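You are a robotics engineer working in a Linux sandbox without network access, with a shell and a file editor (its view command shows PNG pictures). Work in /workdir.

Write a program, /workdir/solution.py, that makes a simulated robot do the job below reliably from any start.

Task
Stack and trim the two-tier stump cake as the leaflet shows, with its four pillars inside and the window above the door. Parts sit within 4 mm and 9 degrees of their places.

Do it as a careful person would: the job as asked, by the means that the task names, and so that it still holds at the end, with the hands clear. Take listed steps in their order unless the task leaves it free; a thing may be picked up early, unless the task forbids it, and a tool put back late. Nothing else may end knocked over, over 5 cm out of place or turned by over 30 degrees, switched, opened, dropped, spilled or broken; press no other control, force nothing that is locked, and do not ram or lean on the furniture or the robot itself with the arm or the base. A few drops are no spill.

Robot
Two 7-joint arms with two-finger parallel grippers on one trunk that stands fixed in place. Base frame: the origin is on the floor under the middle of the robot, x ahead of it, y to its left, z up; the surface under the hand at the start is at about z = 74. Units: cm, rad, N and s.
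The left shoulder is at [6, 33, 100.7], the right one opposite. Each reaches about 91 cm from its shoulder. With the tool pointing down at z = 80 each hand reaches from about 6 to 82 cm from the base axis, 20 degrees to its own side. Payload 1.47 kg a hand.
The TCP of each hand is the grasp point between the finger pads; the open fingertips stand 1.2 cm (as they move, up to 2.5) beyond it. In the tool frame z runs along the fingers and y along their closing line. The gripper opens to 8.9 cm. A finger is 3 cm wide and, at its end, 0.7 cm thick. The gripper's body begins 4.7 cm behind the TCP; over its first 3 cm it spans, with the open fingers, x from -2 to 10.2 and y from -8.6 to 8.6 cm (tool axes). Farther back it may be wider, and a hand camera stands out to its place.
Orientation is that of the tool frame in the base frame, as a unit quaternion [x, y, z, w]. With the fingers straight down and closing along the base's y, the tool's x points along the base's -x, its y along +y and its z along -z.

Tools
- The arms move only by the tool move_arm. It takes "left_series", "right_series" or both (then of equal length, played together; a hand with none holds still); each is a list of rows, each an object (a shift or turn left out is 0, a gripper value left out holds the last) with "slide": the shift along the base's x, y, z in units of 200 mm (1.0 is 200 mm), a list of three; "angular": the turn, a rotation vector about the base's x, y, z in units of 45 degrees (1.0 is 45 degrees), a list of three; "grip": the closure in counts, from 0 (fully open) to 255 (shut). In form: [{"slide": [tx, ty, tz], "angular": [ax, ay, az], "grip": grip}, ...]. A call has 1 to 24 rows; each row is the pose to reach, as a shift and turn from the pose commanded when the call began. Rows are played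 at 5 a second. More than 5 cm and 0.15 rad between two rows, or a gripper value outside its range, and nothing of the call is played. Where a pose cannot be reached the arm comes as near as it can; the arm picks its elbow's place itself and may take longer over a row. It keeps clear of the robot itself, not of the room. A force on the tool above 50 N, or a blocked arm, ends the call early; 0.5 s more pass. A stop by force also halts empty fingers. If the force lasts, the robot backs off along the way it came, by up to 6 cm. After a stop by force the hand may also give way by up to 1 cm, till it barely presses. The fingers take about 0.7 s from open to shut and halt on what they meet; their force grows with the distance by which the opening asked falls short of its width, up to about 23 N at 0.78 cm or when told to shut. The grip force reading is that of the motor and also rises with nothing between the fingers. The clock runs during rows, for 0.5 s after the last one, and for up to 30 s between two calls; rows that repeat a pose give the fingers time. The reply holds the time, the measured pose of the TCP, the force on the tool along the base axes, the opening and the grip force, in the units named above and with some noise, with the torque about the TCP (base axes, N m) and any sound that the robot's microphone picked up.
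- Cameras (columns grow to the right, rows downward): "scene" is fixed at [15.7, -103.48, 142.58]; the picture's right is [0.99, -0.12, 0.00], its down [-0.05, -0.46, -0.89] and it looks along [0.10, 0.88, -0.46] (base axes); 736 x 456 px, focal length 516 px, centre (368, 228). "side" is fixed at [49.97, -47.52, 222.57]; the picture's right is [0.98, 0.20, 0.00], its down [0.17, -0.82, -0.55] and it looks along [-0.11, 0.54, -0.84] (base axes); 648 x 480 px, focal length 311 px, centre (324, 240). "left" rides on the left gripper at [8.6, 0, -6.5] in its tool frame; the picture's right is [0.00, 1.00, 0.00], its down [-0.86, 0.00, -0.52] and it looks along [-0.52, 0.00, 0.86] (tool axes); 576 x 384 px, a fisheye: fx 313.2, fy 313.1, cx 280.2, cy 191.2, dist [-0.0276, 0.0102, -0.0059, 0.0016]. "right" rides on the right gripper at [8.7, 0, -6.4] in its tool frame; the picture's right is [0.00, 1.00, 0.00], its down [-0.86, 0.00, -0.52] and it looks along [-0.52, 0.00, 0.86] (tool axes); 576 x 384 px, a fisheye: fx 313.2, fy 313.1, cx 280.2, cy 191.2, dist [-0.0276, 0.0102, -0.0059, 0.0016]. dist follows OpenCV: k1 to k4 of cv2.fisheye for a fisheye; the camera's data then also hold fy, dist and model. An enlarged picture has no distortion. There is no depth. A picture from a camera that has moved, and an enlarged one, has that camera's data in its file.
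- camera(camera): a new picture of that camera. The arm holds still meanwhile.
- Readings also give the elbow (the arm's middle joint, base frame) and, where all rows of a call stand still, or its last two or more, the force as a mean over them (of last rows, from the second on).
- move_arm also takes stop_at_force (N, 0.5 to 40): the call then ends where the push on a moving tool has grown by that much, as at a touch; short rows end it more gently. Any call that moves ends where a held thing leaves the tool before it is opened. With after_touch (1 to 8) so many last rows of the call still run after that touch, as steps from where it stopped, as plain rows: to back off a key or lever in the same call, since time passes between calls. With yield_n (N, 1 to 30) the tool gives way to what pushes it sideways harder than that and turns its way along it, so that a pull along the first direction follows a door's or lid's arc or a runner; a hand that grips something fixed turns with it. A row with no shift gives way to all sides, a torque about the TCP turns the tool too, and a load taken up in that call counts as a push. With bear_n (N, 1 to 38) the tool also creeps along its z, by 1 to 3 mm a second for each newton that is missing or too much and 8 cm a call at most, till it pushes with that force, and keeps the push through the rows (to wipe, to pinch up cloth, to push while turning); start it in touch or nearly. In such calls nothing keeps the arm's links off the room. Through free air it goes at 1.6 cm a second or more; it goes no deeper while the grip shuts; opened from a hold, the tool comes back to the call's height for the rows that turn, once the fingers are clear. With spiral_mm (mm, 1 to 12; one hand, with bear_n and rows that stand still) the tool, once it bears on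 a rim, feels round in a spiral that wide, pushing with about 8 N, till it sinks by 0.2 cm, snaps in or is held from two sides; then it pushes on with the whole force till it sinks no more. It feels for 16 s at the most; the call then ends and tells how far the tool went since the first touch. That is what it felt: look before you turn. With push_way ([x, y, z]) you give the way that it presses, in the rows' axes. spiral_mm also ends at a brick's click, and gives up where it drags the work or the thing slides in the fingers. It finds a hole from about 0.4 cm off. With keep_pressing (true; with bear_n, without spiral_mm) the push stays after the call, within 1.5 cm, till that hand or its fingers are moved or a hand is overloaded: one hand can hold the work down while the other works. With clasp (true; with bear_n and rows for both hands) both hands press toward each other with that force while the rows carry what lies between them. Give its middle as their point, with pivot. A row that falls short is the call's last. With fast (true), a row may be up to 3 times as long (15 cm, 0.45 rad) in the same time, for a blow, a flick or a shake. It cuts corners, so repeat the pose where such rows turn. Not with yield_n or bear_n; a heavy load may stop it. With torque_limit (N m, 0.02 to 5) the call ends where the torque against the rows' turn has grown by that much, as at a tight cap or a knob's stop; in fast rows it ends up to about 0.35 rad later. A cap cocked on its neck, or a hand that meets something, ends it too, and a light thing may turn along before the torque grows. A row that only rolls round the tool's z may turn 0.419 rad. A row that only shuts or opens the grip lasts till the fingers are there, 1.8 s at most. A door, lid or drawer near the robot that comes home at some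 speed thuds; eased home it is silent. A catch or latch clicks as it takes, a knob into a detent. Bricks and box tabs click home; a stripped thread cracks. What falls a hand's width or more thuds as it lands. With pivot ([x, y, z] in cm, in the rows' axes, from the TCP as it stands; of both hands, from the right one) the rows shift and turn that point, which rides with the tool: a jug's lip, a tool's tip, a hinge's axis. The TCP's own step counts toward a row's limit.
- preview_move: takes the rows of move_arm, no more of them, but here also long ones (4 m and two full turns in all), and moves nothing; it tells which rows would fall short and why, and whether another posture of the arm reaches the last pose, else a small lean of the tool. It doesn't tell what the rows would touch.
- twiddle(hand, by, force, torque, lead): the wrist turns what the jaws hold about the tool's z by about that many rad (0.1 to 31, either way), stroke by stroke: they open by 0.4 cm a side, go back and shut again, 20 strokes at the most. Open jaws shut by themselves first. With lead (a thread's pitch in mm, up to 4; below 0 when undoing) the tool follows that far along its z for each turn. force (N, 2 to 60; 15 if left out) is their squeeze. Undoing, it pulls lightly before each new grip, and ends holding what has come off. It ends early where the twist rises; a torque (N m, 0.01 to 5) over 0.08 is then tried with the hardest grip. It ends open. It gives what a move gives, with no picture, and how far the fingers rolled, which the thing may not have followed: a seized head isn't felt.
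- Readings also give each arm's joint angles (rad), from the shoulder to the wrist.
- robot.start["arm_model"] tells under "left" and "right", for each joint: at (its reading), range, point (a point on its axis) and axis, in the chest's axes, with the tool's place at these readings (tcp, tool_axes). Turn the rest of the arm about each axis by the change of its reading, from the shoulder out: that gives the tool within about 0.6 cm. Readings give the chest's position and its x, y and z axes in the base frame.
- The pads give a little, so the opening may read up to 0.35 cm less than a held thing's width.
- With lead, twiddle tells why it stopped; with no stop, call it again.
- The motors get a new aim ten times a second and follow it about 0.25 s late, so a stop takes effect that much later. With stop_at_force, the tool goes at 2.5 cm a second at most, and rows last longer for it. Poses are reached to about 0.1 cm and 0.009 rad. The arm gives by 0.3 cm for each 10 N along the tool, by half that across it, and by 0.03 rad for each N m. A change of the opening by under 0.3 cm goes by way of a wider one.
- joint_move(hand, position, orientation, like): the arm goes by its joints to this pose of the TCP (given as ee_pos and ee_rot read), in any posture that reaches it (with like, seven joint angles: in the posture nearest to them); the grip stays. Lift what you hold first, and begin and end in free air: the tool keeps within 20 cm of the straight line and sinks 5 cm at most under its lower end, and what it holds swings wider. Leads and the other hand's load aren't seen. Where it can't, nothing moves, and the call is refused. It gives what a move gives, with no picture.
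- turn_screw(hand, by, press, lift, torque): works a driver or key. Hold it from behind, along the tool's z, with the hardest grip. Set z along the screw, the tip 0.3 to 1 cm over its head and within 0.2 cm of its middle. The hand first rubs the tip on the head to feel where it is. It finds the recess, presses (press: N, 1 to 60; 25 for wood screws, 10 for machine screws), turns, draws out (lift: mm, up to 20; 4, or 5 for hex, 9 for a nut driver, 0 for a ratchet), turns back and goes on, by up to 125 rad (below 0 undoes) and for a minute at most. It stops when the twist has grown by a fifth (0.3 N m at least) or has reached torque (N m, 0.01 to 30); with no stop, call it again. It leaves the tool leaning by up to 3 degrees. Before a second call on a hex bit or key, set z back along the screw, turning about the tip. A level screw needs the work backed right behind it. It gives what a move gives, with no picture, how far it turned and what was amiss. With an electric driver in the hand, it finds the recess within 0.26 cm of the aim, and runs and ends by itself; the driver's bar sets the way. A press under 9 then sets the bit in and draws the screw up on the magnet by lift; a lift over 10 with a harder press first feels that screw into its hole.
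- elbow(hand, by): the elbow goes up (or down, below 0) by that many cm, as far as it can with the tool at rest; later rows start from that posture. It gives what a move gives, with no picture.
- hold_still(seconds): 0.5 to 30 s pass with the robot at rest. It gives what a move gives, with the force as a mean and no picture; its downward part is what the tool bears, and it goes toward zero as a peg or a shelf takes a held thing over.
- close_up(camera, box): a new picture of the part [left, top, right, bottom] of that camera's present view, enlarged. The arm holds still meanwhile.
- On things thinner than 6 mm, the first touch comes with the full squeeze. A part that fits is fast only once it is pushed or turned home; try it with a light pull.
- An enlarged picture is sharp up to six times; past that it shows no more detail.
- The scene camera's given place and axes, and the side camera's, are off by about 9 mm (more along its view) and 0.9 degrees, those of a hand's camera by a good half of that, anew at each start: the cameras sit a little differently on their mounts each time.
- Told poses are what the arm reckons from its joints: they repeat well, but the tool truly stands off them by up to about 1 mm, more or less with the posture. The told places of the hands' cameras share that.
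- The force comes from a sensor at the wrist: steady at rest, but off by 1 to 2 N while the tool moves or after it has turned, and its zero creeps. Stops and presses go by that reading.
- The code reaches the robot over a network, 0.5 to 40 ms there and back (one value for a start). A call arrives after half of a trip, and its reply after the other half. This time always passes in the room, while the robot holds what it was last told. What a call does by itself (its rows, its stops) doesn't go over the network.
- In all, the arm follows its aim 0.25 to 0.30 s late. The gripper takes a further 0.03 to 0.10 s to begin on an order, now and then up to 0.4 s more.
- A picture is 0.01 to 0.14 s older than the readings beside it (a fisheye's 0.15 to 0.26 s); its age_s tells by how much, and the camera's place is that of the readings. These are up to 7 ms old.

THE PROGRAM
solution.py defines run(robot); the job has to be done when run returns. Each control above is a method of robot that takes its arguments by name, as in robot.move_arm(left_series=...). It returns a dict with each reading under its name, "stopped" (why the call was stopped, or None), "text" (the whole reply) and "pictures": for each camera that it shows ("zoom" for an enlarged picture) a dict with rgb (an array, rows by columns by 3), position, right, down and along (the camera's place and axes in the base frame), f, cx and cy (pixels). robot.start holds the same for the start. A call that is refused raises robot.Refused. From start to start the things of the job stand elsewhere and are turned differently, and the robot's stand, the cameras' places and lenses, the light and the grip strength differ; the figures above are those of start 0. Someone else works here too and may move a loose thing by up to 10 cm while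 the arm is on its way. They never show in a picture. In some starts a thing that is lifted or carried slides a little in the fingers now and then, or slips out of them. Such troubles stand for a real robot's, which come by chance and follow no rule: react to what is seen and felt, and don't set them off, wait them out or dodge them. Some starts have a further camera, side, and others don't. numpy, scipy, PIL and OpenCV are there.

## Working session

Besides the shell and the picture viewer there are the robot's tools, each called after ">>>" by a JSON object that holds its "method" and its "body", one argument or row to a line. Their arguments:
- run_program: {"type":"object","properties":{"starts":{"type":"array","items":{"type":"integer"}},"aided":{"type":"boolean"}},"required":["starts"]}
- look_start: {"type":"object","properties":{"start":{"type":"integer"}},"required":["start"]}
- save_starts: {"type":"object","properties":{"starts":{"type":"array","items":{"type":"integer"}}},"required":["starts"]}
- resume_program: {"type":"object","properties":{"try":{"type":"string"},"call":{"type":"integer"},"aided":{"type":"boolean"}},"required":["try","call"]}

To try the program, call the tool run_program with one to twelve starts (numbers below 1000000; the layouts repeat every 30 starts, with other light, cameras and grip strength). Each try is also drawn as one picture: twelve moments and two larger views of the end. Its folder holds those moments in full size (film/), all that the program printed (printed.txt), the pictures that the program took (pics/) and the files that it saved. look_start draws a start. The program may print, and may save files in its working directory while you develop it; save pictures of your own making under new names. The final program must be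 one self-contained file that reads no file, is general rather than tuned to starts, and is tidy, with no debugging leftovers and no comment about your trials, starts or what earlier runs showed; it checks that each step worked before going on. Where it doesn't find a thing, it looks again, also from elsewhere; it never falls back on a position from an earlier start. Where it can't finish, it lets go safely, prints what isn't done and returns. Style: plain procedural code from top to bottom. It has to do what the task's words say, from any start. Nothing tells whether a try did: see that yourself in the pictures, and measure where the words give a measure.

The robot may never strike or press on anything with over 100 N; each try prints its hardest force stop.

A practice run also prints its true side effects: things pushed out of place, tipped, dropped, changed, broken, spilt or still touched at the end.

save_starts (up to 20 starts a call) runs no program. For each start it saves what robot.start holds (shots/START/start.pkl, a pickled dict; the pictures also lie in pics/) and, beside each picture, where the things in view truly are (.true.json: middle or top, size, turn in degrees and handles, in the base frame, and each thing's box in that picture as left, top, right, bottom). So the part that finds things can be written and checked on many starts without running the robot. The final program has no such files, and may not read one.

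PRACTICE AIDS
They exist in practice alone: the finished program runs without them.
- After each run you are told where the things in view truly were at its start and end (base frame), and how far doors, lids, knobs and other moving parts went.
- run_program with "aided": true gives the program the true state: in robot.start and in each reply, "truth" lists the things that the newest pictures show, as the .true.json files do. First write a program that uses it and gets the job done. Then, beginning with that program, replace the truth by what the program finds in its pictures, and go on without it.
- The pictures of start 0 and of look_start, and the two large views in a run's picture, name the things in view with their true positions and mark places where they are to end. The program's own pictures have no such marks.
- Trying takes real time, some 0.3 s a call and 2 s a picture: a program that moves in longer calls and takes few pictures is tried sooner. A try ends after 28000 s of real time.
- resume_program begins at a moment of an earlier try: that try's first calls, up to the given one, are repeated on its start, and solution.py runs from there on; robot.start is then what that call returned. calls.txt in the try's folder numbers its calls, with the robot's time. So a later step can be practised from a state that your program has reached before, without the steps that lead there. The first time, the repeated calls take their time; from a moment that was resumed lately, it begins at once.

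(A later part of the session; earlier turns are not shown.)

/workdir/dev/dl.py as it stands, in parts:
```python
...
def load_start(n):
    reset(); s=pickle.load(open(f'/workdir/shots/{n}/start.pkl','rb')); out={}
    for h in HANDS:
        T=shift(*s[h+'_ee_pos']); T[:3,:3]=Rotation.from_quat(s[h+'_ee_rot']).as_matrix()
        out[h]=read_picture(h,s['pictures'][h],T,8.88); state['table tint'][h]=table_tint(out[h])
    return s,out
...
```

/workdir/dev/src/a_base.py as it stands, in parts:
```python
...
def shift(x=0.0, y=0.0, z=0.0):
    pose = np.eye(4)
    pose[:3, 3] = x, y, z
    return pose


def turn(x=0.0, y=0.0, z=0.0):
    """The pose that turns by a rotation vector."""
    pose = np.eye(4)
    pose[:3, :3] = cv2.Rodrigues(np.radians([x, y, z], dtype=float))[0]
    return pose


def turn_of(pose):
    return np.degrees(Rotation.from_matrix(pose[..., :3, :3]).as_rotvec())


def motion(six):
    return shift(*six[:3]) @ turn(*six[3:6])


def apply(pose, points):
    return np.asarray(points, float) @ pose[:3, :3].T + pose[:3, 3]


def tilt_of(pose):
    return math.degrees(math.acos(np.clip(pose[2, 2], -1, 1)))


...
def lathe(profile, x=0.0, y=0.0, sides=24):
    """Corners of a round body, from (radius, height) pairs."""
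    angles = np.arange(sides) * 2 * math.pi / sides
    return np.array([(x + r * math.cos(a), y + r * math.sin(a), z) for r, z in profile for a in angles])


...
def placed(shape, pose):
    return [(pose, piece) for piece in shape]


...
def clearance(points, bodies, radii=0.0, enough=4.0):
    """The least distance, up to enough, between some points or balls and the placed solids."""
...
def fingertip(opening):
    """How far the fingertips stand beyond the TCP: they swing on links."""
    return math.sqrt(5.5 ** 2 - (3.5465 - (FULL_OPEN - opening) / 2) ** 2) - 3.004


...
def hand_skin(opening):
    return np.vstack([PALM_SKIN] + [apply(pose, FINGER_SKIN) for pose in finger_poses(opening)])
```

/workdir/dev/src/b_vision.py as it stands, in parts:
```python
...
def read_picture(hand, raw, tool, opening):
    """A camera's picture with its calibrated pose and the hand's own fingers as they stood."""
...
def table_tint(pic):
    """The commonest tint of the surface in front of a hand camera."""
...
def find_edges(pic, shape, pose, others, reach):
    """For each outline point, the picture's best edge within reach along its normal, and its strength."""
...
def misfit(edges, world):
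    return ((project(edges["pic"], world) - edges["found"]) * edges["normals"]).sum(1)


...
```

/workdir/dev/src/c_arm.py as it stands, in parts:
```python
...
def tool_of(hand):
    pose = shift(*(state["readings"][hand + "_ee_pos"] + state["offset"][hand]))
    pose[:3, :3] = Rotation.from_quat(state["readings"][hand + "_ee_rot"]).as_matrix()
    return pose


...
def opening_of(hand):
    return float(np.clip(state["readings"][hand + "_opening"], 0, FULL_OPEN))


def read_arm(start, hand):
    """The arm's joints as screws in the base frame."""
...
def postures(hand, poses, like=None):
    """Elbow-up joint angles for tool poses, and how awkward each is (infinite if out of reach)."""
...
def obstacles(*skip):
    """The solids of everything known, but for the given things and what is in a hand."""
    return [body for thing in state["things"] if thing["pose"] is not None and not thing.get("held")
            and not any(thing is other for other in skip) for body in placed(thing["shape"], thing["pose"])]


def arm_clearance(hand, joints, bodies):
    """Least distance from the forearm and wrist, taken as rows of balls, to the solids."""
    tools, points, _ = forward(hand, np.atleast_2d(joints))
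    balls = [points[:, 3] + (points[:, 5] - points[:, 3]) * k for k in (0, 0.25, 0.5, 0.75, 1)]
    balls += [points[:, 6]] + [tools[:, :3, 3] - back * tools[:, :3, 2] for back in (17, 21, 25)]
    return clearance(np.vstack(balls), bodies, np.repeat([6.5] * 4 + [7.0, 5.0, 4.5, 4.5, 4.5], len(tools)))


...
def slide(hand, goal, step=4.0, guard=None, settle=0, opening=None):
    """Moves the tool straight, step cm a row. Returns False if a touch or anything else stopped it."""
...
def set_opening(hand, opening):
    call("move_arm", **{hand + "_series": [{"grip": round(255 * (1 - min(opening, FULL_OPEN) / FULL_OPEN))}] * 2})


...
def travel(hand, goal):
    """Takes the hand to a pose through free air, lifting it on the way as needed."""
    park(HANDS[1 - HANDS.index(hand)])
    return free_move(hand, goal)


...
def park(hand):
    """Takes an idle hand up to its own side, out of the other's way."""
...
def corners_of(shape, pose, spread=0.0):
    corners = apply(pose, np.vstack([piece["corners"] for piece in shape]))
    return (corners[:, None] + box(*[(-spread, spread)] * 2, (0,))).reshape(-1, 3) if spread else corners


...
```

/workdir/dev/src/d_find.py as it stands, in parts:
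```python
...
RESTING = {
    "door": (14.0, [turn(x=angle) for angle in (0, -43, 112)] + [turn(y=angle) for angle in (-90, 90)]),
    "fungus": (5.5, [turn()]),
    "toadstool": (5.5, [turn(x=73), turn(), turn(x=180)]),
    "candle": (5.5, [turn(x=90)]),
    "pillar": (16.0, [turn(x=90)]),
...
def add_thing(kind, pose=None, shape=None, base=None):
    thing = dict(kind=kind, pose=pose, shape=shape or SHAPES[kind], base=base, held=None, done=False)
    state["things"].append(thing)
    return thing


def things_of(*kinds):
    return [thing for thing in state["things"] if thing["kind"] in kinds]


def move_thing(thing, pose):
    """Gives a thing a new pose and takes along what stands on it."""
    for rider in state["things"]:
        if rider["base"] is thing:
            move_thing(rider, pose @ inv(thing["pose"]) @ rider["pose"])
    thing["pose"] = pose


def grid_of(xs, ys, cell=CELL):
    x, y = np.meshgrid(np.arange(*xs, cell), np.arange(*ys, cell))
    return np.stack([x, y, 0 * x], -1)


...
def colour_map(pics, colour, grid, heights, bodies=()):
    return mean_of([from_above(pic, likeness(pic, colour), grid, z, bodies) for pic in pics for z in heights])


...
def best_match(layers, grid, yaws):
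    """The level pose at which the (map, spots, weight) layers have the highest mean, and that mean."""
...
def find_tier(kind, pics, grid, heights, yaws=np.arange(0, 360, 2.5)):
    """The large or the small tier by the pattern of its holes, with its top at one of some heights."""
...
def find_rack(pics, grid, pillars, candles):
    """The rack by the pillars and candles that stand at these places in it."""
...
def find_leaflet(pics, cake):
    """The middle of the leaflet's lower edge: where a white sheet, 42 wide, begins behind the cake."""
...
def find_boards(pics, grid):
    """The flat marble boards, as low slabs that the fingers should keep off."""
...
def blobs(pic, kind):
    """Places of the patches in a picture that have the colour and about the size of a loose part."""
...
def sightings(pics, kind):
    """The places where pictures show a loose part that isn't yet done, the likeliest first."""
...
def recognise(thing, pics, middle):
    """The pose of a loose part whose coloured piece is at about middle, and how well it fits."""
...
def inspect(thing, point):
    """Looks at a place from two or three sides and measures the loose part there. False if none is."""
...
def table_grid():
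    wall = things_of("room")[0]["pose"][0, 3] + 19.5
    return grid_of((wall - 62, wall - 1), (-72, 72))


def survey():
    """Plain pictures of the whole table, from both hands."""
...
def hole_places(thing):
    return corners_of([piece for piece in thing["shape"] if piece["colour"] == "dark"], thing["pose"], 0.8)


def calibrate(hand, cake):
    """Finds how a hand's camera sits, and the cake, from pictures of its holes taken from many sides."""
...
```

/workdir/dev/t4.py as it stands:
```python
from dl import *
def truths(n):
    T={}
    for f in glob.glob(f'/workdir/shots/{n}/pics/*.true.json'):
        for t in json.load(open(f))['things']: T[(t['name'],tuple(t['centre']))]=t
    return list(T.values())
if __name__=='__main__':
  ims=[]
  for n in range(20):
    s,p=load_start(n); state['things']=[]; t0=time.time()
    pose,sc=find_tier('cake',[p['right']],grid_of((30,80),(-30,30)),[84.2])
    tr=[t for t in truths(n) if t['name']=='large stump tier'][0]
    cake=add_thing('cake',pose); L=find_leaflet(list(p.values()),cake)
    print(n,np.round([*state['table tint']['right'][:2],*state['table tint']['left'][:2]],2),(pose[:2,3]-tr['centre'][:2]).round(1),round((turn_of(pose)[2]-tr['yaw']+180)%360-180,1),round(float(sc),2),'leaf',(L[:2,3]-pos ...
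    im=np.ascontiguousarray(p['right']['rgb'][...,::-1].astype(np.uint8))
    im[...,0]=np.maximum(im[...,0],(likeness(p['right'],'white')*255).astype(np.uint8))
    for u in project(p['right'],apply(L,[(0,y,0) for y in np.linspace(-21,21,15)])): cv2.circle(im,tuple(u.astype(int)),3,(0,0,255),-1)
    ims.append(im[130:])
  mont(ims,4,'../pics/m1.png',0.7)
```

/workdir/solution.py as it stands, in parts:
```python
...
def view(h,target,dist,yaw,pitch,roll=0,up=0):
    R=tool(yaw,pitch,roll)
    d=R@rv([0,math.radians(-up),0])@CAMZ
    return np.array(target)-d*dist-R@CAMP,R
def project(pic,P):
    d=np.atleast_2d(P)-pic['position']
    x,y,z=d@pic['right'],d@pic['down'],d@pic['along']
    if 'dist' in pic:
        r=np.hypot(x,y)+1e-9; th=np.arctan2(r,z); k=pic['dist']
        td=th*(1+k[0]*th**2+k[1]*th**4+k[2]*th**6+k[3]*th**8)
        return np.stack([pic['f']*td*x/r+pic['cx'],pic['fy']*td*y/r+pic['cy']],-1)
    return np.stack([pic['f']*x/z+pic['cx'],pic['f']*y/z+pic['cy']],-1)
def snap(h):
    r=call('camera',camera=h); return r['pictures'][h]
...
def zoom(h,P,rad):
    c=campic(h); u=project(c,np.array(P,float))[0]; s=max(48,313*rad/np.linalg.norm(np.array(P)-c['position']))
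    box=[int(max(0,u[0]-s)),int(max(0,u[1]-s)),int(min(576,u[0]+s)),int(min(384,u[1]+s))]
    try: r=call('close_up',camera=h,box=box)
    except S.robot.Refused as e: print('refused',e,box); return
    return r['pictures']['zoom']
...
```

View /workdir/pics/m1.png

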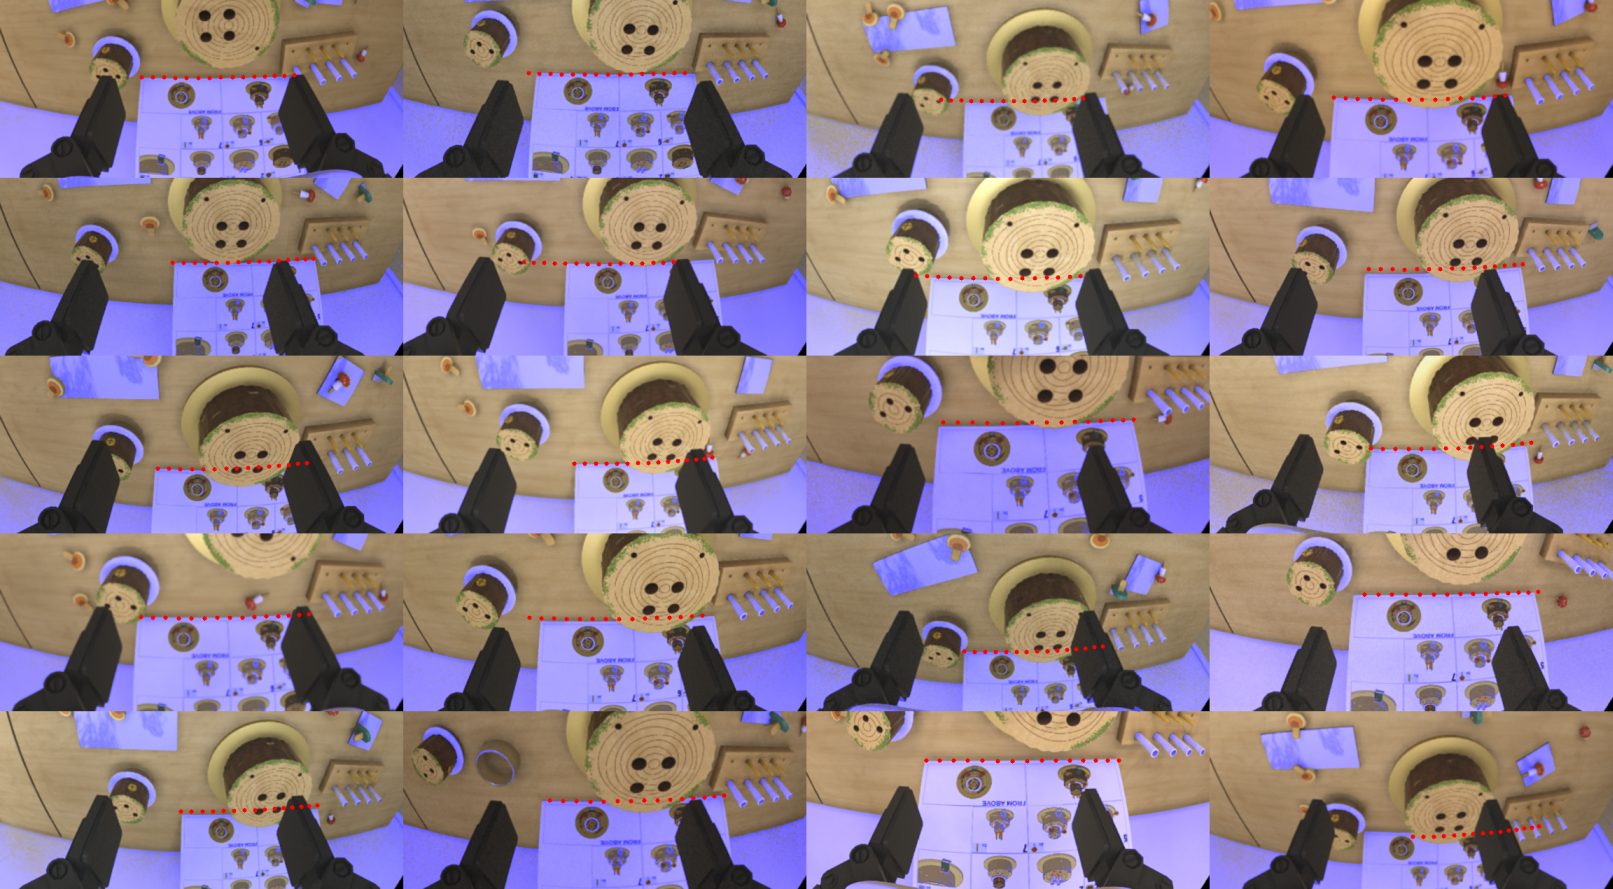

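```bash
cd /workdir/dev/src && cat >> d_find.py <<'EOF'


def find_cake(pics):
    """The large tier by its holes, or by the small tier's once that covers them. None if not seen."""
    grid, top = grid_of((25, 85), (-36, 36)), state["table"] + CAKE_HEIGHT
    if any(tier["done"] for tier in things_of("tier")):
        pose, score = find_tier("tier", pics, grid, [top + TIER_SEAT[2, 3] + TIER_HEIGHT])
        pose = pose @ inv(TIER_SEAT)
    else:
        pose, score = find_tier("cake", pics, grid, [top])
    return pose if score > 0.5 else None


def find_ring(pics, tier):
    """The pastry ring: under the small tier, or else by its bright rim."""
    if tier["pose"][2, 3] > state["table"] + 3.5:
        return shift(*tier["pose"][:2, 3], state["table"])
    grid = table_grid()
    rim = colour_map(pics, "white", grid, [state["table"] + 4], obstacles(*things_of("ring")))
    rim = np.sqrt(cv2.morphologyEx(rim.astype(np.float32), cv2.MORPH_TOPHAT, np.ones((5, 5))).clip(0))
    pose, score = best_match([(rim, lathe([(4.15, 0)])[:, :2], 1)], grid, [0])
    return shift(z=state["table"]) @ pose if score > 0.25 else None


def take_stock():
    """Surveys the table and notes where everything is that isn't yet on the cake."""
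    pics, grid = survey(), table_grid()
    room, cake, tier, rack, ring = (things_of(kind)[0] for kind in ("room", "cake", "tier", "rack", "ring"))
    pose = find_cake(pics)
    if pose is not None and norm(pose[:2, 3] - cake["pose"][:2, 3]) > 1:
        move_thing(cake, pose)
    if not tier["done"] and not tier["held"]:
        pose, score = find_tier("tier", pics, grid, state["table"] + TIER_HEIGHT + np.array([4, 2.5, 1]))
        tier["pose"] = pose if score > 0.4 else None
        if tier["pose"] is not None and ring["pose"] is None:
            ring["pose"] = find_ring(pics, tier)
    standing = [[(inv(rack["pose"]) @ thing["pose"])[:2, 3] for thing in things_of(kind) if thing["base"] is rack]
                for kind in ("pillar", "candle")]
    if any(standing):
        pose, score = find_rack(pics, grid, *standing)
        if score > 0.3 and (state["surveys"] == 1 or sum(map(len, standing)) > 3):
            move_thing(rack, pose)
            state["rack seen"] = True
    if state["surveys"] == 1:
        room["pose"] = find_leaflet(pics, cake)
    state["things"] = [thing for thing in state["things"] if thing["kind"] != "board"]
    for pose, shape in find_boards(pics, grid):
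        add_thing("board", pose, shape)
    for kind in RESTING:
        loose = [thing for thing in things_of(kind) if not (thing["done"] or thing["base"] or thing["held"])]
        for thing in loose:
            thing["pose"], thing["rough"] = None, True
        found = [recognise(loose[0], [pic for pic in pics if any(norm(point - place) < 3.5 for place, _ in blobs(pic, kind))], point)
                 for point in sightings(pics, kind)[:len(loose) + 2]] if loose else []
        state["places"][kind] = [pose for pose, _ in sorted(found, key=lambda entry: -entry[1])]
        for thing in loose:
            thing["pose"] = state["places"][kind].pop(0) if state["places"][kind] else None
EOF
cat > e_task.py <<'EOF'


# ---------------------------------------------------------------- choosing grips

# For each part: the way it goes in (its own axes), how deep, and the sideways offsets tried if it won't.
ROUND_TRIES = [(0, 0), (0.2, 0), (-0.2, 0), (0, 0.2), (0, -0.2), (0.4, 0), (-0.4, 0)]
SLOT_TRIES = [(0, 0), (0.09, 0), (-0.09, 0), (0.18, 0), (-0.18, 0), (0.27, 0)]
WAYS = {
    "pillar": ((0, 0, -1), 9.0, ROUND_TRIES),
    "tier": ((0, 0, -1), 1.0, ROUND_TRIES),
    "door": ((0, 1, 0), 2.8, SLOT_TRIES),
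    "fungus": ((0, 1, 0), 2.8, SLOT_TRIES),
    "toadstool": ((0, 0, -1), 2.13, ROUND_TRIES),
    "candle": ((0, 0, -1), 2.0, ROUND_TRIES),
}
HOVER = 7.0


def grips_of(kind):
    """The ways to hold a part, as tool poses in its frame. Grips of a family differ only by a spin."""
    grips = []

    def add(tips, width, cost, spins=(0,), slack=1.2, lead=0.0, carry_only=False):
        family = len(grips)
        grips.extend(dict(tool=turn(z=spin) @ tips @ shift(z=-fingertip(width)), width=width, cost=cost, lead=lead,
                          opening=min(FULL_OPEN, width + slack), family=family, carry_only=carry_only) for spin in spins)

    around = range(0, 360, 15)
    if kind in ("pillar", "candle"):
        radius, top = (0.9, 9.15) if kind == "pillar" else (0.45, 6.2)
        for pitch in (0, 12, -12):
            add(shift(z=top - 1.6) @ aim(0, pitch), 2 * radius, abs(pitch) / 8, around)
        for pitch in (45, 60):
            bite = (radius - 0.12) / (math.sin(math.radians(pitch)) + math.cos(math.radians(pitch)))
            add(shift(z=top - 1.2) @ aim(0, pitch) @ shift(1.55 - bite, 0, bite), 2 * radius, 5 + pitch / 30, around)
    elif kind == "tier":
        for heading in around:
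            if abs(abs((heading + 90) % 360 - 180) - 79) > 35:
                add(shift(z=2.8) @ aim(heading) @ shift(2.4), 8.1, 0, lead=2.1)
    elif kind == "toadstool":
        for pitch, slack in itertools.product((38, 50, 28, 62, 73), (1.2, 0.7)):
            add(shift(z=2.67) @ aim(0, pitch) @ shift(0.4, 0, 0.75), 3.2, abs(pitch - 42) / 15 + 1.2 - slack, around, slack)
        for pitch in (55, 73, 90, -55, -73, -90):
            add(shift(z=0.4) @ aim(0, pitch) @ shift(0, 0, 0.3), 1.7, 1.5, (0, 180), 0.8, carry_only=True)
            add(shift(z=2.67) @ aim(0, pitch) @ shift(0, 0, 0.7), 3.2, 1, (0, 180), carry_only=True)
    elif kind == "fungus":
        for lift, slack in itertools.product((0, 0.2, 0.4), (1.2, 0.7)):
            extra = 4 * lift + 1.2 - slack
            for pitch, y, cost in ((4, -1.7, 0), (0, -1.7, 0.2), (11, -1.55, 0.8), (-8, -1.9, 0.8)):
                z = -0.42 + lift + 1.55 * math.sin(math.radians(abs(pitch)))
                add(shift(0, y, z) @ aim(90, pitch), 4.76, cost + extra, slack=slack)
            for heading, pitch in itertools.product((90, 270, 60, 120, 240, 300), (0, 20, -20)):
                add(shift(0, -1.27, -0.42 + lift) @ aim(heading, pitch) @ shift(-0.9 * np.sign(pitch), 0, -abs(pitch) / 85),
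                    4.76 if heading % 90 == 0 else 4.5, 0.5 + extra + abs(pitch) / 20, slack=slack, carry_only=True)
        for heading in (90, 270):
            add(shift(0, 1.8, -0.35) @ aim(heading), 1.58, 1.5, slack=1.0, carry_only=True)
    else:
        for pitch, slack in itertools.product((15, 10, 22, 30), (1.4, 0.8)):
            corner = shift(0, -0.08, -1.8 + 2.7 * math.tan(math.radians(pitch)))
            add(corner @ aim(90, pitch) @ shift(1.55), 3.58, abs(pitch - 15) / 10 + 1.4 - slack, slack=slack)
        for heading, pitch in itertools.product((90, 270), range(-100, 101, 20)):
            add(shift(0, -0.46, 0.2) @ aim(heading, pitch) @ shift(z=0.9), 3.58, 1, slack=1.4, carry_only=True)
        for heading in (0, 180):
            add(shift(0, -0.46, 1.0) @ aim(heading), 0.93, 1.5, carry_only=True)
    return grips


def stop_short(thing, part_pose, tool):
    """How far short of its place a part must be let go, so that the fingers stay off the cake."""
    if thing["kind"] != "pillar":
        return 0.0
    return max(0.0, part_pose[2, 3] + 9.15 + 0.35 - apply(tool, hand_skin(1.8))[:, 2].min())


def grip_costs(thing, pose, grips, hands, placing):
    """For each hand, how awkward each grip is with the part at a pose; infinite if it can't be made."""
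    way, depth, _ = WAYS[thing["kind"]]
    way = pose[:3, :3] @ way
    unsure = [other for other in state["things"] if other["kind"] == "board" or other.get("rough")]
    firm = obstacles(thing, *unsure)
    table = [body for body in firm if body[1]["colour"] == "table"]
    firm = [body for body in firm if body[1]["colour"] != "table"]
    soft = [body for other in unsure if other is not thing and other["pose"] is not None
            for body in placed(other["shape"], other["pose"])]
    costs, ends = np.full(len(grips), np.inf), []
    for k, grip in enumerate(grips):
        tool = pose @ grip["tool"]
        if placing:
            tool = shift(*-way * stop_short(thing, pose, tool)) @ tool
        stations = [tool @ shift(grip["lead"], 0, -back) for back in (0, HOVER / 2, HOVER)]
        stations += [shift(*-way * (depth + 1.5)) @ pose @ grip["tool"] if placing else shift(z=6) @ tool]
        ends += [tool, stations[2], stations[3]]
        lean = 180 - tilt_of(tool)
        if lean > 75 or (placing and grip["carry_only"]):
            continue
        opened = hand_skin(grip["opening"])
        points = np.vstack([apply(tool, hand_skin(grip["width"])), apply(tool, opened)])
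        if clearance(points, table, enough=1) < 0.03:
            continue
        points = np.vstack([points] + [apply(station, opened) for station in stations])
        gap = clearance(points, firm, enough=1.2)
        if gap > 0.1:
            soft_gap = clearance(points, soft, enough=0.5)
            costs[k] = (2 * (1.2 - gap) + 4 * (0.5 - max(soft_gap, 0)) + 6 * (soft_gap < 0) + lean / 45
                        + (0 if placing else grip["cost"] + 2 * thing["misses"].count(grip["family"])))
    result, good = {hand: costs.copy() for hand in hands}, np.flatnonzero(costs < np.inf)
    for hand in hands if len(good) else ():
        joints, awkward = postures(hand, [ends[3 * k + n] for k in good for n in range(3)])
        for k, three, cost in zip(good, joints.reshape(-1, 3, 7), awkward.reshape(-1, 3).max(1)):
            smooth = abs(three - three[0]).max() < 0.7
            result[hand][k] += cost if cost < np.inf and smooth and arm_clearance(hand, three, firm + table) > 0.7 else np.inf
    return result


def best_pair(grips, first, second):
    """The cheapest (cost, hand, grip, other grip) of one family that serves at two poses."""
    best = (np.inf, None, None, None)
    families = np.array([grip["family"] for grip in grips])
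    for hand, family in itertools.product(first, np.unique(families)):
        members = np.flatnonzero(families == family)
        i, j = (members[costs[hand][members].argmin()] for costs in (first, second))
        cost = first[hand][i] + second[hand][j] + 0.4 * (hand != state["busy"])
        if cost < best[0]:
            best = (cost, hand, grips[i], grips[j])
    return best


def free_spots(thing):
    """Resting poses for a part on free, easily reached bits of the table."""
    bodies = [body for body in obstacles(thing) if body[1]["colour"] != "table"]
    grid = table_grid()[::15, ::15].reshape(-1, 3)
    spots = [spot for spot in grid + (0, 0, state["table"] + 0.5) if spot[0] > grid[0, 0] + 8 and abs(spot[1]) < 50]
    spots = [(clearance(spot[None], bodies, enough=11) - 0.1 * norm(abs(spot[:2]) - (48, 25)), spot) for spot in spots]
    rest = RESTING[thing["kind"]][1][0]
    corners = corners_of(thing["shape"], rest)
    rest = shift(*-corners.mean(0)[:2], -0.5 - corners[:, 2].min()) @ rest
    chosen = []
    for room, spot in sorted(spots, key=lambda entry: -entry[0]):
        if room > 3 and len(chosen) < 2 and all(norm(spot - other) > 15 for other in chosen):
            chosen.append(spot)
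    return [shift(*spot) @ turn(z=yaw) @ rest for spot in chosen for yaw in range(0, 360, 45)]


def plan_for(thing, goal):
    """The hand and grip to take a part with, where to take it, and whether that is its place."""
    grips = grips_of(thing["kind"])
    taking, placing = grip_costs(thing, thing["pose"], grips, HANDS, False), grip_costs(thing, goal, grips, HANDS, True)
    cost, hand, grip, other = best_pair(grips, taking, placing)
    best = (cost, hand, grip, other, goal, True)
    if cost > 7 and thing["kind"] in ("door", "fungus", "toadstool"):
        for spot in free_spots(thing):
            resting = grip_costs(thing, spot, grips, HANDS, False)
            cost, hand, grip, other = best_pair(grips, taking, resting)
            cost += 0.3 * best_pair(grips, resting, placing)[0] + 2
            if cost < best[0]:
                best = (cost, hand, grip, other, spot, False)
    cost, hand, grip, other, target, final = best
    if cost == np.inf:
        return None
    return dict(hand=hand, grip=grip, final=final, cost=cost, target=target @ other["tool"] @ inv(grip["tool"]))


# ---------------------------------------------------------------- taking and placing

def neighbours(thing):
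    """What may hide a thing in a picture."""
    loads = [body for other in state["things"] if other["held"] and other is not thing
             for body in placed(other["shape"], tool_of(other["held"][0]) @ other["held"][1])]
    return loads + obstacles(thing, *things_of("room", "board"))


def upright_axes(thing, pose):
    """The base's axes at the middle of a part."""
    return shift(*apply(pose, thing["shape"][0]["middle"]))


def locate(thing):
    """Makes sure of a part's pose, looking for it anew if need be. False if it can't be found."""
    kind = thing["kind"]
    for again in range(3):
        if again:
            take_stock()
        if thing["base"] and state["rack seen"]:
            return True
        if kind == "tier" and thing["pose"] is not None and measure_tier(thing):
            return True
        while kind != "tier" and not thing["base"] and thing["pose"] is not None:
            if inspect(thing, apply(thing["pose"], thing["shape"][0]["middle"])):
                thing["rough"] = False
                return True
            thing["pose"] = state["places"][kind].pop(0) if state["places"][kind] else None
    return False


def measure_tier(tier):
    pics = []
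    for _ in range(2):
        pic = view(HANDS, corners_of(tier["shape"], tier["pose"]), pics, skip=[tier])
        if not pic:
            return False
        pics.append(pic)
    x, y, z = apply(tier["pose"], (0, 0, TIER_HEIGHT))
    pose, _ = find_tier("tier", pics, grid_of((x - 5, x + 5), (y - 5, y + 5)), z + np.arange(-1.5, 1.6, 0.75))
    pose, support = fit(pics, tier["shape"], pose, (1, 1, 1, 8, 8, 8), neighbours(tier), reach=1.0)
    if support > 0.55:
        tier["pose"] = pose
    return support > 0.55


def holds(hand, grip):
    return grip["width"] - 0.6 < opening_of(hand) < grip["width"] + 0.6


def let_go(hand, thing, grip):
    """Opens the fingers a little and draws the hand back."""
    tool = tool_of(hand)
    if thing["held"]:
        thing["pose"], thing["held"] = tool @ thing["held"][1], None
    set_opening(hand, grip["opening"])
    if grip["lead"]:
        slide(hand, tool @ shift(grip["lead"]), step=0.7)
    slide(hand, tool @ shift(grip["lead"], 0, -HOVER), step=1.5, settle=2)


def take(thing, hand, grip):
    """Measures a part once more from just above, grips it and lifts it."""
    state["busy"] = hand
    if not travel(hand, thing["pose"] @ grip["tool"] @ shift(grip["lead"], 0, -HOVER)):
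        return False
    set_opening(hand, grip["opening"])
    pic = zoom(hand, corners_of(thing["shape"], thing["pose"], 1.0))
    sigma = (0.5, 0.5, 0.02, 2, 2, 0.1) if thing["base"] else (0.3, 0.3, 0.05, 1, 1, 2)
    pose, support = fit([pic], thing["shape"], thing["pose"], sigma, neighbours(thing), 0.8, upright_axes(thing, thing["pose"]))
    if support < 0.55:
        state["rack seen"] &= not thing["base"]
        return False
    thing["pose"], tool = pose, pose @ grip["tool"]
    before = tool @ shift(grip["lead"])
    free = slide(hand, before @ shift(z=-4.5), step=1.5) and slide(hand, before @ shift(z=-0.8), step=0.4, guard=4)
    if free and not slide(hand, before, step=0.1, guard=3):
        free = (inv(before) @ tool_of(hand))[2, 3] > -0.3
        slide(hand, tool_of(hand) @ shift(z=-0.1))
    if free and grip["lead"]:
        free = slide(hand, tool_of(hand) @ shift(-grip["lead"]), step=0.3, guard=5)
    if free:
        set_opening(hand, 0)
    if not free or not holds(hand, grip):
        let_go(hand, thing, grip)
        return False
    thing["held"], thing["base"], thing["from"] = (hand, inv(tool_of(hand)) @ pose), None, pose
    slide(hand, shift(z=3) @ tool_of(hand), step=0.6)
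    slide(hand, shift(z=3) @ tool_of(hand), step=1.5)
    return True


def measure_held(thing, grip, pic):
    """Measures how a part sits in the fingers. False if the picture doesn't show it there."""
    hand, held = thing["held"]
    tool, others, fits = tool_of(hand), neighbours(thing), []
    axes = tool @ shift(z=fingertip(grip["width"]) - 0.8)
    for start in ((0, 0, 0, 0, 0, 0), (0, 0, 0.7, 0, 0, 0), (0, 0, 0, 0, 12, 0), (0, 0, 0, 0, -12, 0),
                  (0.7, 0, 0, 0, 0, 0), (-0.7, 0, 0, 0, 0, 0), (0, 0, 0, 0, 0, 15), (0, 0, 0, 0, 0, -15)):
        guess = axes @ motion(start) @ inv(axes) @ tool @ held
        fits.append(fit([pic], thing["shape"], guess, (0.2, 0.1, 0.2, 2, 5, 5), others, 0.7, axes))
        if fits[-1][1] > 0.85:
            break
    pose, support = max(fits, key=lambda entry: entry[1])
    if support > 0.5:
        thing["held"] = hand, inv(tool) @ pose
    return support > 0.5


def measure_base(base, hand, like):
    """Looks at the holes of the tier that a part goes onto, and corrects the cake's pose."""
    cake = things_of("cake")[0]
    for again in range(3):
        if again:
            pose = find_cake([snap(hand)] if again == 1 else survey())
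            if pose is not None:
                move_thing(cake, pose)
        covered = base is cake and things_of("tier")[0]["done"]
        points = corners_of(base["shape"][-2:], base["pose"], 1.0) if covered else hole_places(base)
        pic = view([hand], points, skip=[base], like=like)
        if pic:
            pose, support = fit([pic], base["shape"], base["pose"], (0.5, 0.5, 0.03, 0.05, 0.05, 1), neighbours(base))
            if support > 0.55:
                move_thing(cake, pose @ inv(base["pose"]) @ cake["pose"])
                return True
    return False


def push_in(thing, grip, goal):
    """Feels a held part into its hole or slot and pushes it home."""
    hand, held = thing["held"]
    way, depth, tries = WAYS[thing["kind"]]
    way, home = goal[:3, :3] @ way, goal @ inv(held)
    unsure = np.array([0.0, 0, 1]) if abs(way[2]) < 0.5 else np.cross(home[:3, 1], way)
    unsure /= norm(unsure)

    def short_by():
        return (home[:3, 3] - tool_of(hand)[:3, 3]) @ way

    for a, b in tries:
        line = shift(*(a * unsure + b * np.cross(way, unsure))) @ home
        slide(hand, shift(*-way * (depth + 0.45)) @ line, step=0.4)
        if slide(hand, shift(*-way * (depth - 0.6)) @ line, step=0.08, guard=2.5) or short_by() < depth - 0.45:
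            break
        if not holds(hand, grip):
            return False
        slide(hand, shift(*-way * 0.5) @ tool_of(hand), step=0.3)
    else:
        return False
    end = stop_short(thing, goal, home) or -0.4
    for _ in range(5):
        before = np.array(state["readings"][hand + "_wrist_force"])
        went = short_by() < end + 0.9 or slide(hand, shift(*-way * (end + 0.8)) @ line, step=0.25, guard=4)
        if went and slide(hand, shift(*-way * end) @ line, step=0.08, guard=3) or short_by() < max(end, 0) + 0.25:
            return holds(hand, grip)
        force = state["readings"][hand + "_wrist_force"] - before
        line = shift(*(0.02 * (force - way * (force @ way))).clip(-0.08, 0.08)) @ line
        slide(hand, shift(*-way * (short_by() + 0.2)) @ line)
    return short_by() < max(end, 0) + 0.5


def insert(thing, plan, base):
    """Carries a held part to the cake, measures both, and puts it in. False if it is still out."""
    hand, grip = plan["hand"], plan["grip"]
    way, depth, _ = WAYS[thing["kind"]]
    seat = inv(base["pose"]) @ plan["target"]
    for _ in range(3):
        if not measure_base(base, hand, base["pose"] @ seat @ grip["tool"]) or not holds(hand, grip):
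            return False
        goal = base["pose"] @ seat
        before = shift(z=0.6) @ goal @ shift(*-np.array(way) * (depth + 1.0))
        if not travel(hand, before @ inv(thing["held"][1])) or not holds(hand, grip):
            continue
        pic = zoom(hand, corners_of(thing["shape"], before, 0.7))
        if not measure_held(thing, grip, pic):
            continue
        slide(hand, before @ inv(thing["held"][1]), step=1.0)
        if push_in(thing, grip, goal):
            return True
        slide(hand, before @ inv(thing["held"][1]), step=0.5)
    return False


def set_down(thing, grip, pose):
    """Lowers a held part till it rests at about a pose, and lets go."""
    hand, held = thing["held"]
    if travel(hand, shift(z=4) @ pose @ inv(held)) and holds(hand, grip):
        measure_held(thing, grip, zoom(hand, corners_of(thing["shape"], tool_of(hand) @ held, 0.7)))
        rest = pose @ inv(thing["held"][1])
        if slide(hand, shift(z=0.6) @ rest, step=0.4, guard=3):
            slide(hand, shift(z=-0.3) @ rest, step=0.08, guard=2.5)
    let_go(hand, thing, grip)


def sits(thing, hand, goal):
    """Checks in a picture that a part which was let go sits at its place."""
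    pic = zoom(hand, corners_of(thing["shape"], goal, 0.7))
    sigma = (0.1, 0.1, 0.3, 0.5, 0.5, 0.1) if thing["kind"] == "pillar" else (0.3, 0.3, 0.15, 4, 4, 4)
    pose, support = fit([pic], thing["shape"], goal, sigma, neighbours(thing), 0.6, upright_axes(thing, goal))
    error = inv(goal) @ pose
    off = norm(apply(error, thing["shape"][0]["middle"]) - thing["shape"][0]["middle"])
    turned = norm(turn_of(error)) if thing["kind"] in ("door", "fungus", "tier") else tilt_of(error)
    thing["pose"] = pose
    return support > 0.45 and off < 0.38 and turned < 8


def fit_part(kind, base, seat):
    """Puts one part of a kind at its seat on the large or the small tier, trying again as needed."""
    for _ in range(8):
        thing = min((thing for thing in things_of(kind) if not thing["done"]),
                    key=lambda thing: (len(thing["misses"]), thing["pose"] is None))
        if not locate(thing):
            return False
        plan = plan_for(thing, base["pose"] @ seat)
        if plan is None:
            thing["misses"].append(None)
            continue
        hand, grip = plan["hand"], plan["grip"]
        if not take(thing, hand, grip):
            thing["misses"].append(grip["family"])
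        elif not plan["final"]:
            set_down(thing, grip, plan["target"])
        elif insert(thing, plan, base):
            let_go(hand, thing, grip)
            if sits(thing, hand, base["pose"] @ seat):
                thing["done"], thing["base"] = True, base
                return True
        elif holds(hand, grip):
            set_down(thing, grip, thing["from"])
        else:
            thing["held"] = None
            take_stock()
    return False


def prepare(robot):
    """Finds the cake, calibrates both hand cameras on it and surveys the table."""
    start = robot.start
    state.clear()
    state.update({"robot": robot, "readings": dict(start), "table": 74.0, "things": [], "surveys": 0, "places": {},
                  "busy": None, "rack seen": False, "arm": {hand: read_arm(start, hand) for hand in HANDS},
                  "offset": {hand: np.zeros(3) for hand in HANDS}, "mount": {hand: np.eye(4) for hand in HANDS}})
    state["first"] = {hand: read_picture(hand, start["pictures"][hand], tool_of(hand), opening_of(hand)) for hand in HANDS}
    state["table tint"] = {hand: table_tint(pic) for hand, pic in state["first"].items()}
    cake = add_thing("cake", find_cake([state["first"]["right"]]))
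    if cake["pose"] is None:
        return False
    room = add_thing("room", find_leaflet(list(state["first"].values()), cake))
    for hand in HANDS:
        pose = calibrate(hand, cake)
        if pose is None:
            return False
        if hand == HANDS[0]:
            cake["pose"] = pose
            state["table"] = room["pose"][2, 3] = pose[2, 3] - CAKE_HEIGHT
        else:
            state["offset"][hand] = (cake["pose"][:3, 3] - pose[:3, 3]).clip(-0.4, 0.4)
    rack = add_thing("rack", shift(z=-100))
    for kind, places in (("pillar", RACK_PILLARS), ("candle", RACK_CANDLES)):
        for x, y in places:
            add_thing(kind, rack["pose"] @ shift(x, y, RACK_FLOOR), base=rack)
    for kind in ("tier", "ring", "door") + ("fungus",) * 3 + ("toadstool",) * 2:
        add_thing(kind)
    take_stock()
    return True


def run(robot):
    if not prepare(robot):
        print("Nothing is done: the large tier could not be found and measured.")
        return
    cake, tier = things_of("cake")[0], things_of("tier")[0]
    steps = [("pillar", cake, shift(x, y, -9.0)) for x, y in PILLAR_HOLES]
    steps += [("tier", cake, TIER_SEAT), ("door", cake, DOOR_SLOT)]
    steps += [("fungus", cake, slot) for slot in FUNGUS_SLOTS]
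    steps += [("toadstool", cake, shift(x, y)) for x, y in TOADSTOOL_HOLES]
    steps += [("candle", tier, shift(x, y, TIER_HEIGHT - WAYS["candle"][1])) for x, y in CANDLE_HOLES]
    while steps and fit_part(*steps[0]):
        steps.pop(0)
    for hand in HANDS:
        park(hand)
    print("Not done: " + ", ".join(kind for kind, _, _ in steps) if steps else "The cake is stacked and trimmed.")
EOF
sed -i 's/base=base, held=None, done=False)/base=base, held=None, done=False, misses=[])/' d_find.py
cd .. && cat > wrap.py <<'EOF'


# ================================================================ DEV ONLY
import pickle as _pk, time as _tm, os as _os, traceback as _tb, functools as _ft, sys as _sys
_L=dict(n=0,calls=[],lines=[],depth=0,t0=_tm.time(),truth={},ims=0,treal=0.0)
_OUT=_os.environ.get('DEVOUT','.')
def _log(*a):
    _L['lines'].append('%4d %5.0f '%(_L['n'],state.get('readings',{}).get('time_s',0))+' '*_L['depth']+' '.join(str(x) for x in a))
def _r(v,n=2): return np.round(np.asarray(v,float),n).tolist()
def _ps(T): return None if T is None else '%s h%.1f t%.1f'%(_r(T[:3,3]),math.degrees(math.atan2(T[1,0],T[0,0])),tilt_of(T))
def _six(D): return _r(D[:3,3])+_r(turn_of(D),1)
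_call0=call
def call(control,**kw):
    t=_tm.time(); _L['n']+=1
    try: r=_call0(control,**kw)
    except Exception as e:
        _L['calls'].append((control,kw,('refused',str(e)))); _log('REFUSED',control,str(e)[:200]); raise
    _L['treal']+=_tm.time()-t
    _L['calls'].append((control,kw,{k:(v if k!='pictures' else {a:{c:d for c,d in b.items() if c!='rgb'} for a,b in v.items()}) for k,v in r.items()}))
    if r['stopped']:
        h='left' if 'left_series' in kw or kw.get('hand')=='left' else 'right'
        _log('stop',str(r['stopped'])[:90] if 'changed by as much' not in r['stopped'] else 'touch',kw.get('stop_at_force'),_r(tool_of(h)[:3,3]),'F',r.get(h+'_wrist_force'))
    for l in r['text'].split('\n'):
        if 'sound' in l.lower() or 'thud' in l or 'heard' in l: _log('SOUND',l[:150])
    return r
_fit0=fit
def fit(pics,shape,pose,sigma,others=(),reach=0.6,axes=None):
    P,q=_fit0(pics,shape,pose,sigma,others,reach,axes)
    who=_sys._getframe(1).f_code.co_name
    if who not in('recognise',):
        A=pose if axes is None else axes
        _log('fit',who,_six(inv(A)@P@inv(pose)@A),'sup %.2f'%q)
        _save(pics[-1],shape,P,others,who)
    return P,q
def _save(pic,shape,P,others,who):
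    im=np.ascontiguousarray(pic['rgb'][...,::-1].clip(0,255).astype(np.uint8))
    e=find_edges(pic,shape,P,list(others),0.12)
    if e:
        w=apply(P,e['points'])
        for u,r,k in zip(project(pic,w),misfit(e,w),e['worth']):
            cv2.circle(im,tuple(np.round(u*4).astype(int)),6 if pic['dist'] is None else 2,(0,255,0) if abs(r)<.07 and k>.12 else (255,0,255),-1,cv2.LINE_AA,2)
    cv2.imwrite(_OUT+'/f%04d_%s.jpg'%(_L['n'],who),im,[1,85])
def _trace(name,show=None,pre=None):
    f=globals()[name]
    def g(*a,**k):
        if pre: _log(name,pre(*a,**k))
        _L['depth']+=1
        try: r=f(*a,**k)
        finally: _L['depth']-=1
        s=show(r,*a,**k) if show else r
        if s is not None: _log(name,'->',s)
        return r
    globals()[name]=g
def _rec(r,thing,pics,mid):
    _save(pics[-1],thing['shape'],r[0],[],'rec%d'%_L['ims']); _L['ims']+=1
    return '%s %s %.2f n%d'%(thing['kind'],_ps(r[0]),r[1],len(pics))
_trace('recognise',_rec)
_trace('calibrate',lambda r,h,c:'%s %s mount %s'%(h,_ps(r),_six(state['mount'][h])))
_trace('find_tier',lambda r,k,p,*a,**kw:'%s %s %.2f'%(k,_ps(r[0]),r[1]) if _L['depth']!=1 or state['surveys'] else None)
_trace('find_rack',lambda r,*a:'%s %.2f'%(_ps(r[0]),r[1]))
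_trace('find_leaflet',lambda r,*a:_ps(r))
_trace('find_ring',lambda r,*a:str(_ps(r)))
_trace('find_boards',lambda r,*a:[(_ps(p),_r(s[0]['corners'][-1,:2]*2,1)) for p,s in r])
_trace('free_move',lambda r,h,g:None if r else 'FAILED %s to %s from %s'%(h,_ps(g),_ps(tool_of(h))))
_trace('go_to_best',lambda r,*a:None if r else 'FAILED')
_trace('plan_for',lambda r,t,g:'NONE' if r is None else '%s fam%d c%.1f final %s w%.1f pick %s put %s'%(r['hand'],r['grip']['family'],r['cost'],r['final'],r['grip']['opening'],_ps(t['pose']@r['grip']['tool']),_ps(r['target']@r['grip']['tool'])))
_trace('take',lambda r,t,h,g:'%s open %.2f at %s'%(r,opening_of(h),_ps(t['pose'])))
_trace('push_in',lambda r,t,g,goal:'%s end %s'%(r,_six(inv(goal)@tool_of(t['held'][0])@t['held'][1])))
for _n in('inspect','locate','sits','insert','measure_tier'): _trace(_n,lambda r,*a,**k:None if r else 'FALSE')
_trace('take_stock',lambda r:None,lambda:'')
_trace('set_down',lambda r,*a:None,lambda t,g,p:_ps(p))
_trace('fit_part',lambda r,*a:None if r else 'FAILED',lambda k,b,s:'=== '+k)
_run0=run
def run(robot):
    try: _run0(robot)
    except BaseException: _log(_tb.format_exc()); print(_tb.format_exc()[-700:])
    open(_OUT+'/log.txt','w').write('\n'.join(_L['lines'])+'\n')
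    _pk.dump((_L['calls'],robot.start),open(_OUT+'/calls.pkl','wb'))
    bad=[l[11:].strip()[:60] for l in _L['lines'] if any(w in l for w in('FAIL','FALSE','REFUSED','NONE','False','SOUND'))]
    print('calls',_L['n'],'sim %.0f real %.0f robot %.0f'%(state['readings']['time_s'],_tm.time()-_L['t0'],_L['treal']),'flags',len(bad),bad[:4])
EOF
cat > build.sh <<'EOF'
#!/bin/bash
cd /workdir/dev
if [ "$1" = final ]; then cat src/*.py > ../solution.py; else cat src/*.py wrap.py $1 > ../solution.py; fi
python3 -m py_compile ../solution.py && wc -l ../solution.py
EOF
chmod +x build.sh
cat > t5.py <<'EOF'
from t4 import *
import sys
def world(n):
    s,p=load_start(n); state.update(things=[],arm={h:read_arm(s,h) for h in HANDS},busy=None,readings=s)
    T=truths(n); g=lambda nm:[t for t in T if t['name'].endswith(nm)]
    c=g('large stump tier')[0]; cake=add_thing('cake',shift(*c['centre'][:2],84.2)@turn(z=c['yaw']))
    t=g('small stump tier')[0]; tier=add_thing('tier',shift(*t['centre'][:2],t['centre'][2]-2.65)@turn(z=t['yaw']))
    add_thing('ring',shift(*t['centre'][:2],74)) if t['centre'][2]>80 else None
    add_thing('room',find_leaflet(list(p.values()),cake))
    return T,g,cake,tier
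if __name__=='__main__':
    T,g,cake,tier=world(5)
    for t in T: print({k:v for k,v in t.items() if k not in('box',)})
EOF
python3 t5.py | cut -c1-260
```

```text
{'name': 'large stump tier', 'centre': [52.5, 11.1, 79.1], 'size': [26.0, 26.0, 10.2], 'yaw': -92.0, 'tilt': 0, 'foot_top_z': [74.0, 84.2]}
{'name': 'cake pillar', 'centre': [63.8, 45.7, 79.1], 'size': [1.8, 1.8, 9.2], 'yaw': -96.0, 'tilt': 0, 'foot_top_z': [74.5, 83.6]}
{'name': 'cake pillar', 'centre': [63.3, 40.5, 79.1], 'size': [1.8, 1.8, 9.2], 'yaw': -96.0, 'tilt': 0, 'foot_top_z': [74.5, 83.6]}
{'name': 'cake pillar', 'centre': [62.8, 35.3, 79.1], 'size': [1.8, 1.8, 9.2], 'yaw': -96.0, 'tilt': 0, 'foot_top_z': [74.5, 83.6]}
{'name': 'cake pillar', 'centre': [62.3, 30.2, 79.1], 'size': [1.8, 1.8, 9.2], 'yaw': -96.0, 'tilt': 0, 'foot_top_z': [74.5, 83.6]}
{'name': 'small stump tier', 'centre': [60.8, -17.6, 80.6], 'size': [12.0, 12.0, 7.3], 'yaw': -96.0, 'tilt': 0, 'foot_top_z': [77.0, 84.3]}
{'name': 'beeswax candle', 'centre': [57.8, 41.5, 78.2], 'size': [0.9, 0.9, 7.5], 'yaw': -96.0, 'tilt': 0, 'foot_top_z': [74.5, 82.0]}
{'name': 'beeswax candle', 'centre': [57.4, 37.5, 78.2], 'size': [0.9, 0.9, 7.5], 'yaw': -96.0, 'tilt': 0, 'foot_top_z': [74.5, 82.0]}
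{'name': 'beeswax candle', 'centre': [57.0, 33.5, 78.2], 'size': [0.9, 0.9, 7.5], 'yaw': -96.0, 'tilt': 0, 'foot_top_z': [74.5, 82.0]}
{'name': 'marzipan toadstool', 'centre': [47.7, 55.4, 75.0], 'size': [3.2, 3.0, 6.1], 'yaw': -46.0, 'tilt': 73, 'foot_top_z': [72.7, 77.4]}
{'name': 'marzipan toadstool', 'centre': [44.4, 36.1, 75.8], 'size': [3.2, 3.0, 6.1], 'yaw': -17.0, 'tilt': 72, 'foot_top_z': [73.4, 78.2]}
{'name': 'marzipan shelf fungus', 'centre': [35.5, -6.8, 75.1], 'size': [4.8, 5.9, 1.5], 'yaw': 100.0, 'tilt': 17, 'foot_top_z': [73.4, 76.8]}
{'name': 'marzipan shelf fungus', 'centre': [34.6, -21.2, 75.2], 'size': [4.8, 5.9, 1.5], 'yaw': 177.0, 'tilt': 12, 'foot_top_z': [74.0, 76.4]}
{'name': 'marzipan shelf fungus', 'centre': [61.6, -29.9, 74.7], 'size': [4.8, 5.9, 1.5], 'yaw': -78.0, 'tilt': 0, 'foot_top_z': [74.0, 75.5]}
{'name': 'marzipan fairy door', 'centre': [37.9, 42.5, 75.9], 'size': [4.0, 5.6, 5.2], 'yaw': 37.0, 'tilt': 43, 'foot_top_z': [72.1, 79.7]}
{'name': 'marble door board', 'centre': [43.0, 33.2, 74.4], 'size': [10.0, 10.0, 0.8], 'yaw': -108.0, 'tilt': 0, 'foot_top_z': [74.0, 74.8]}
```

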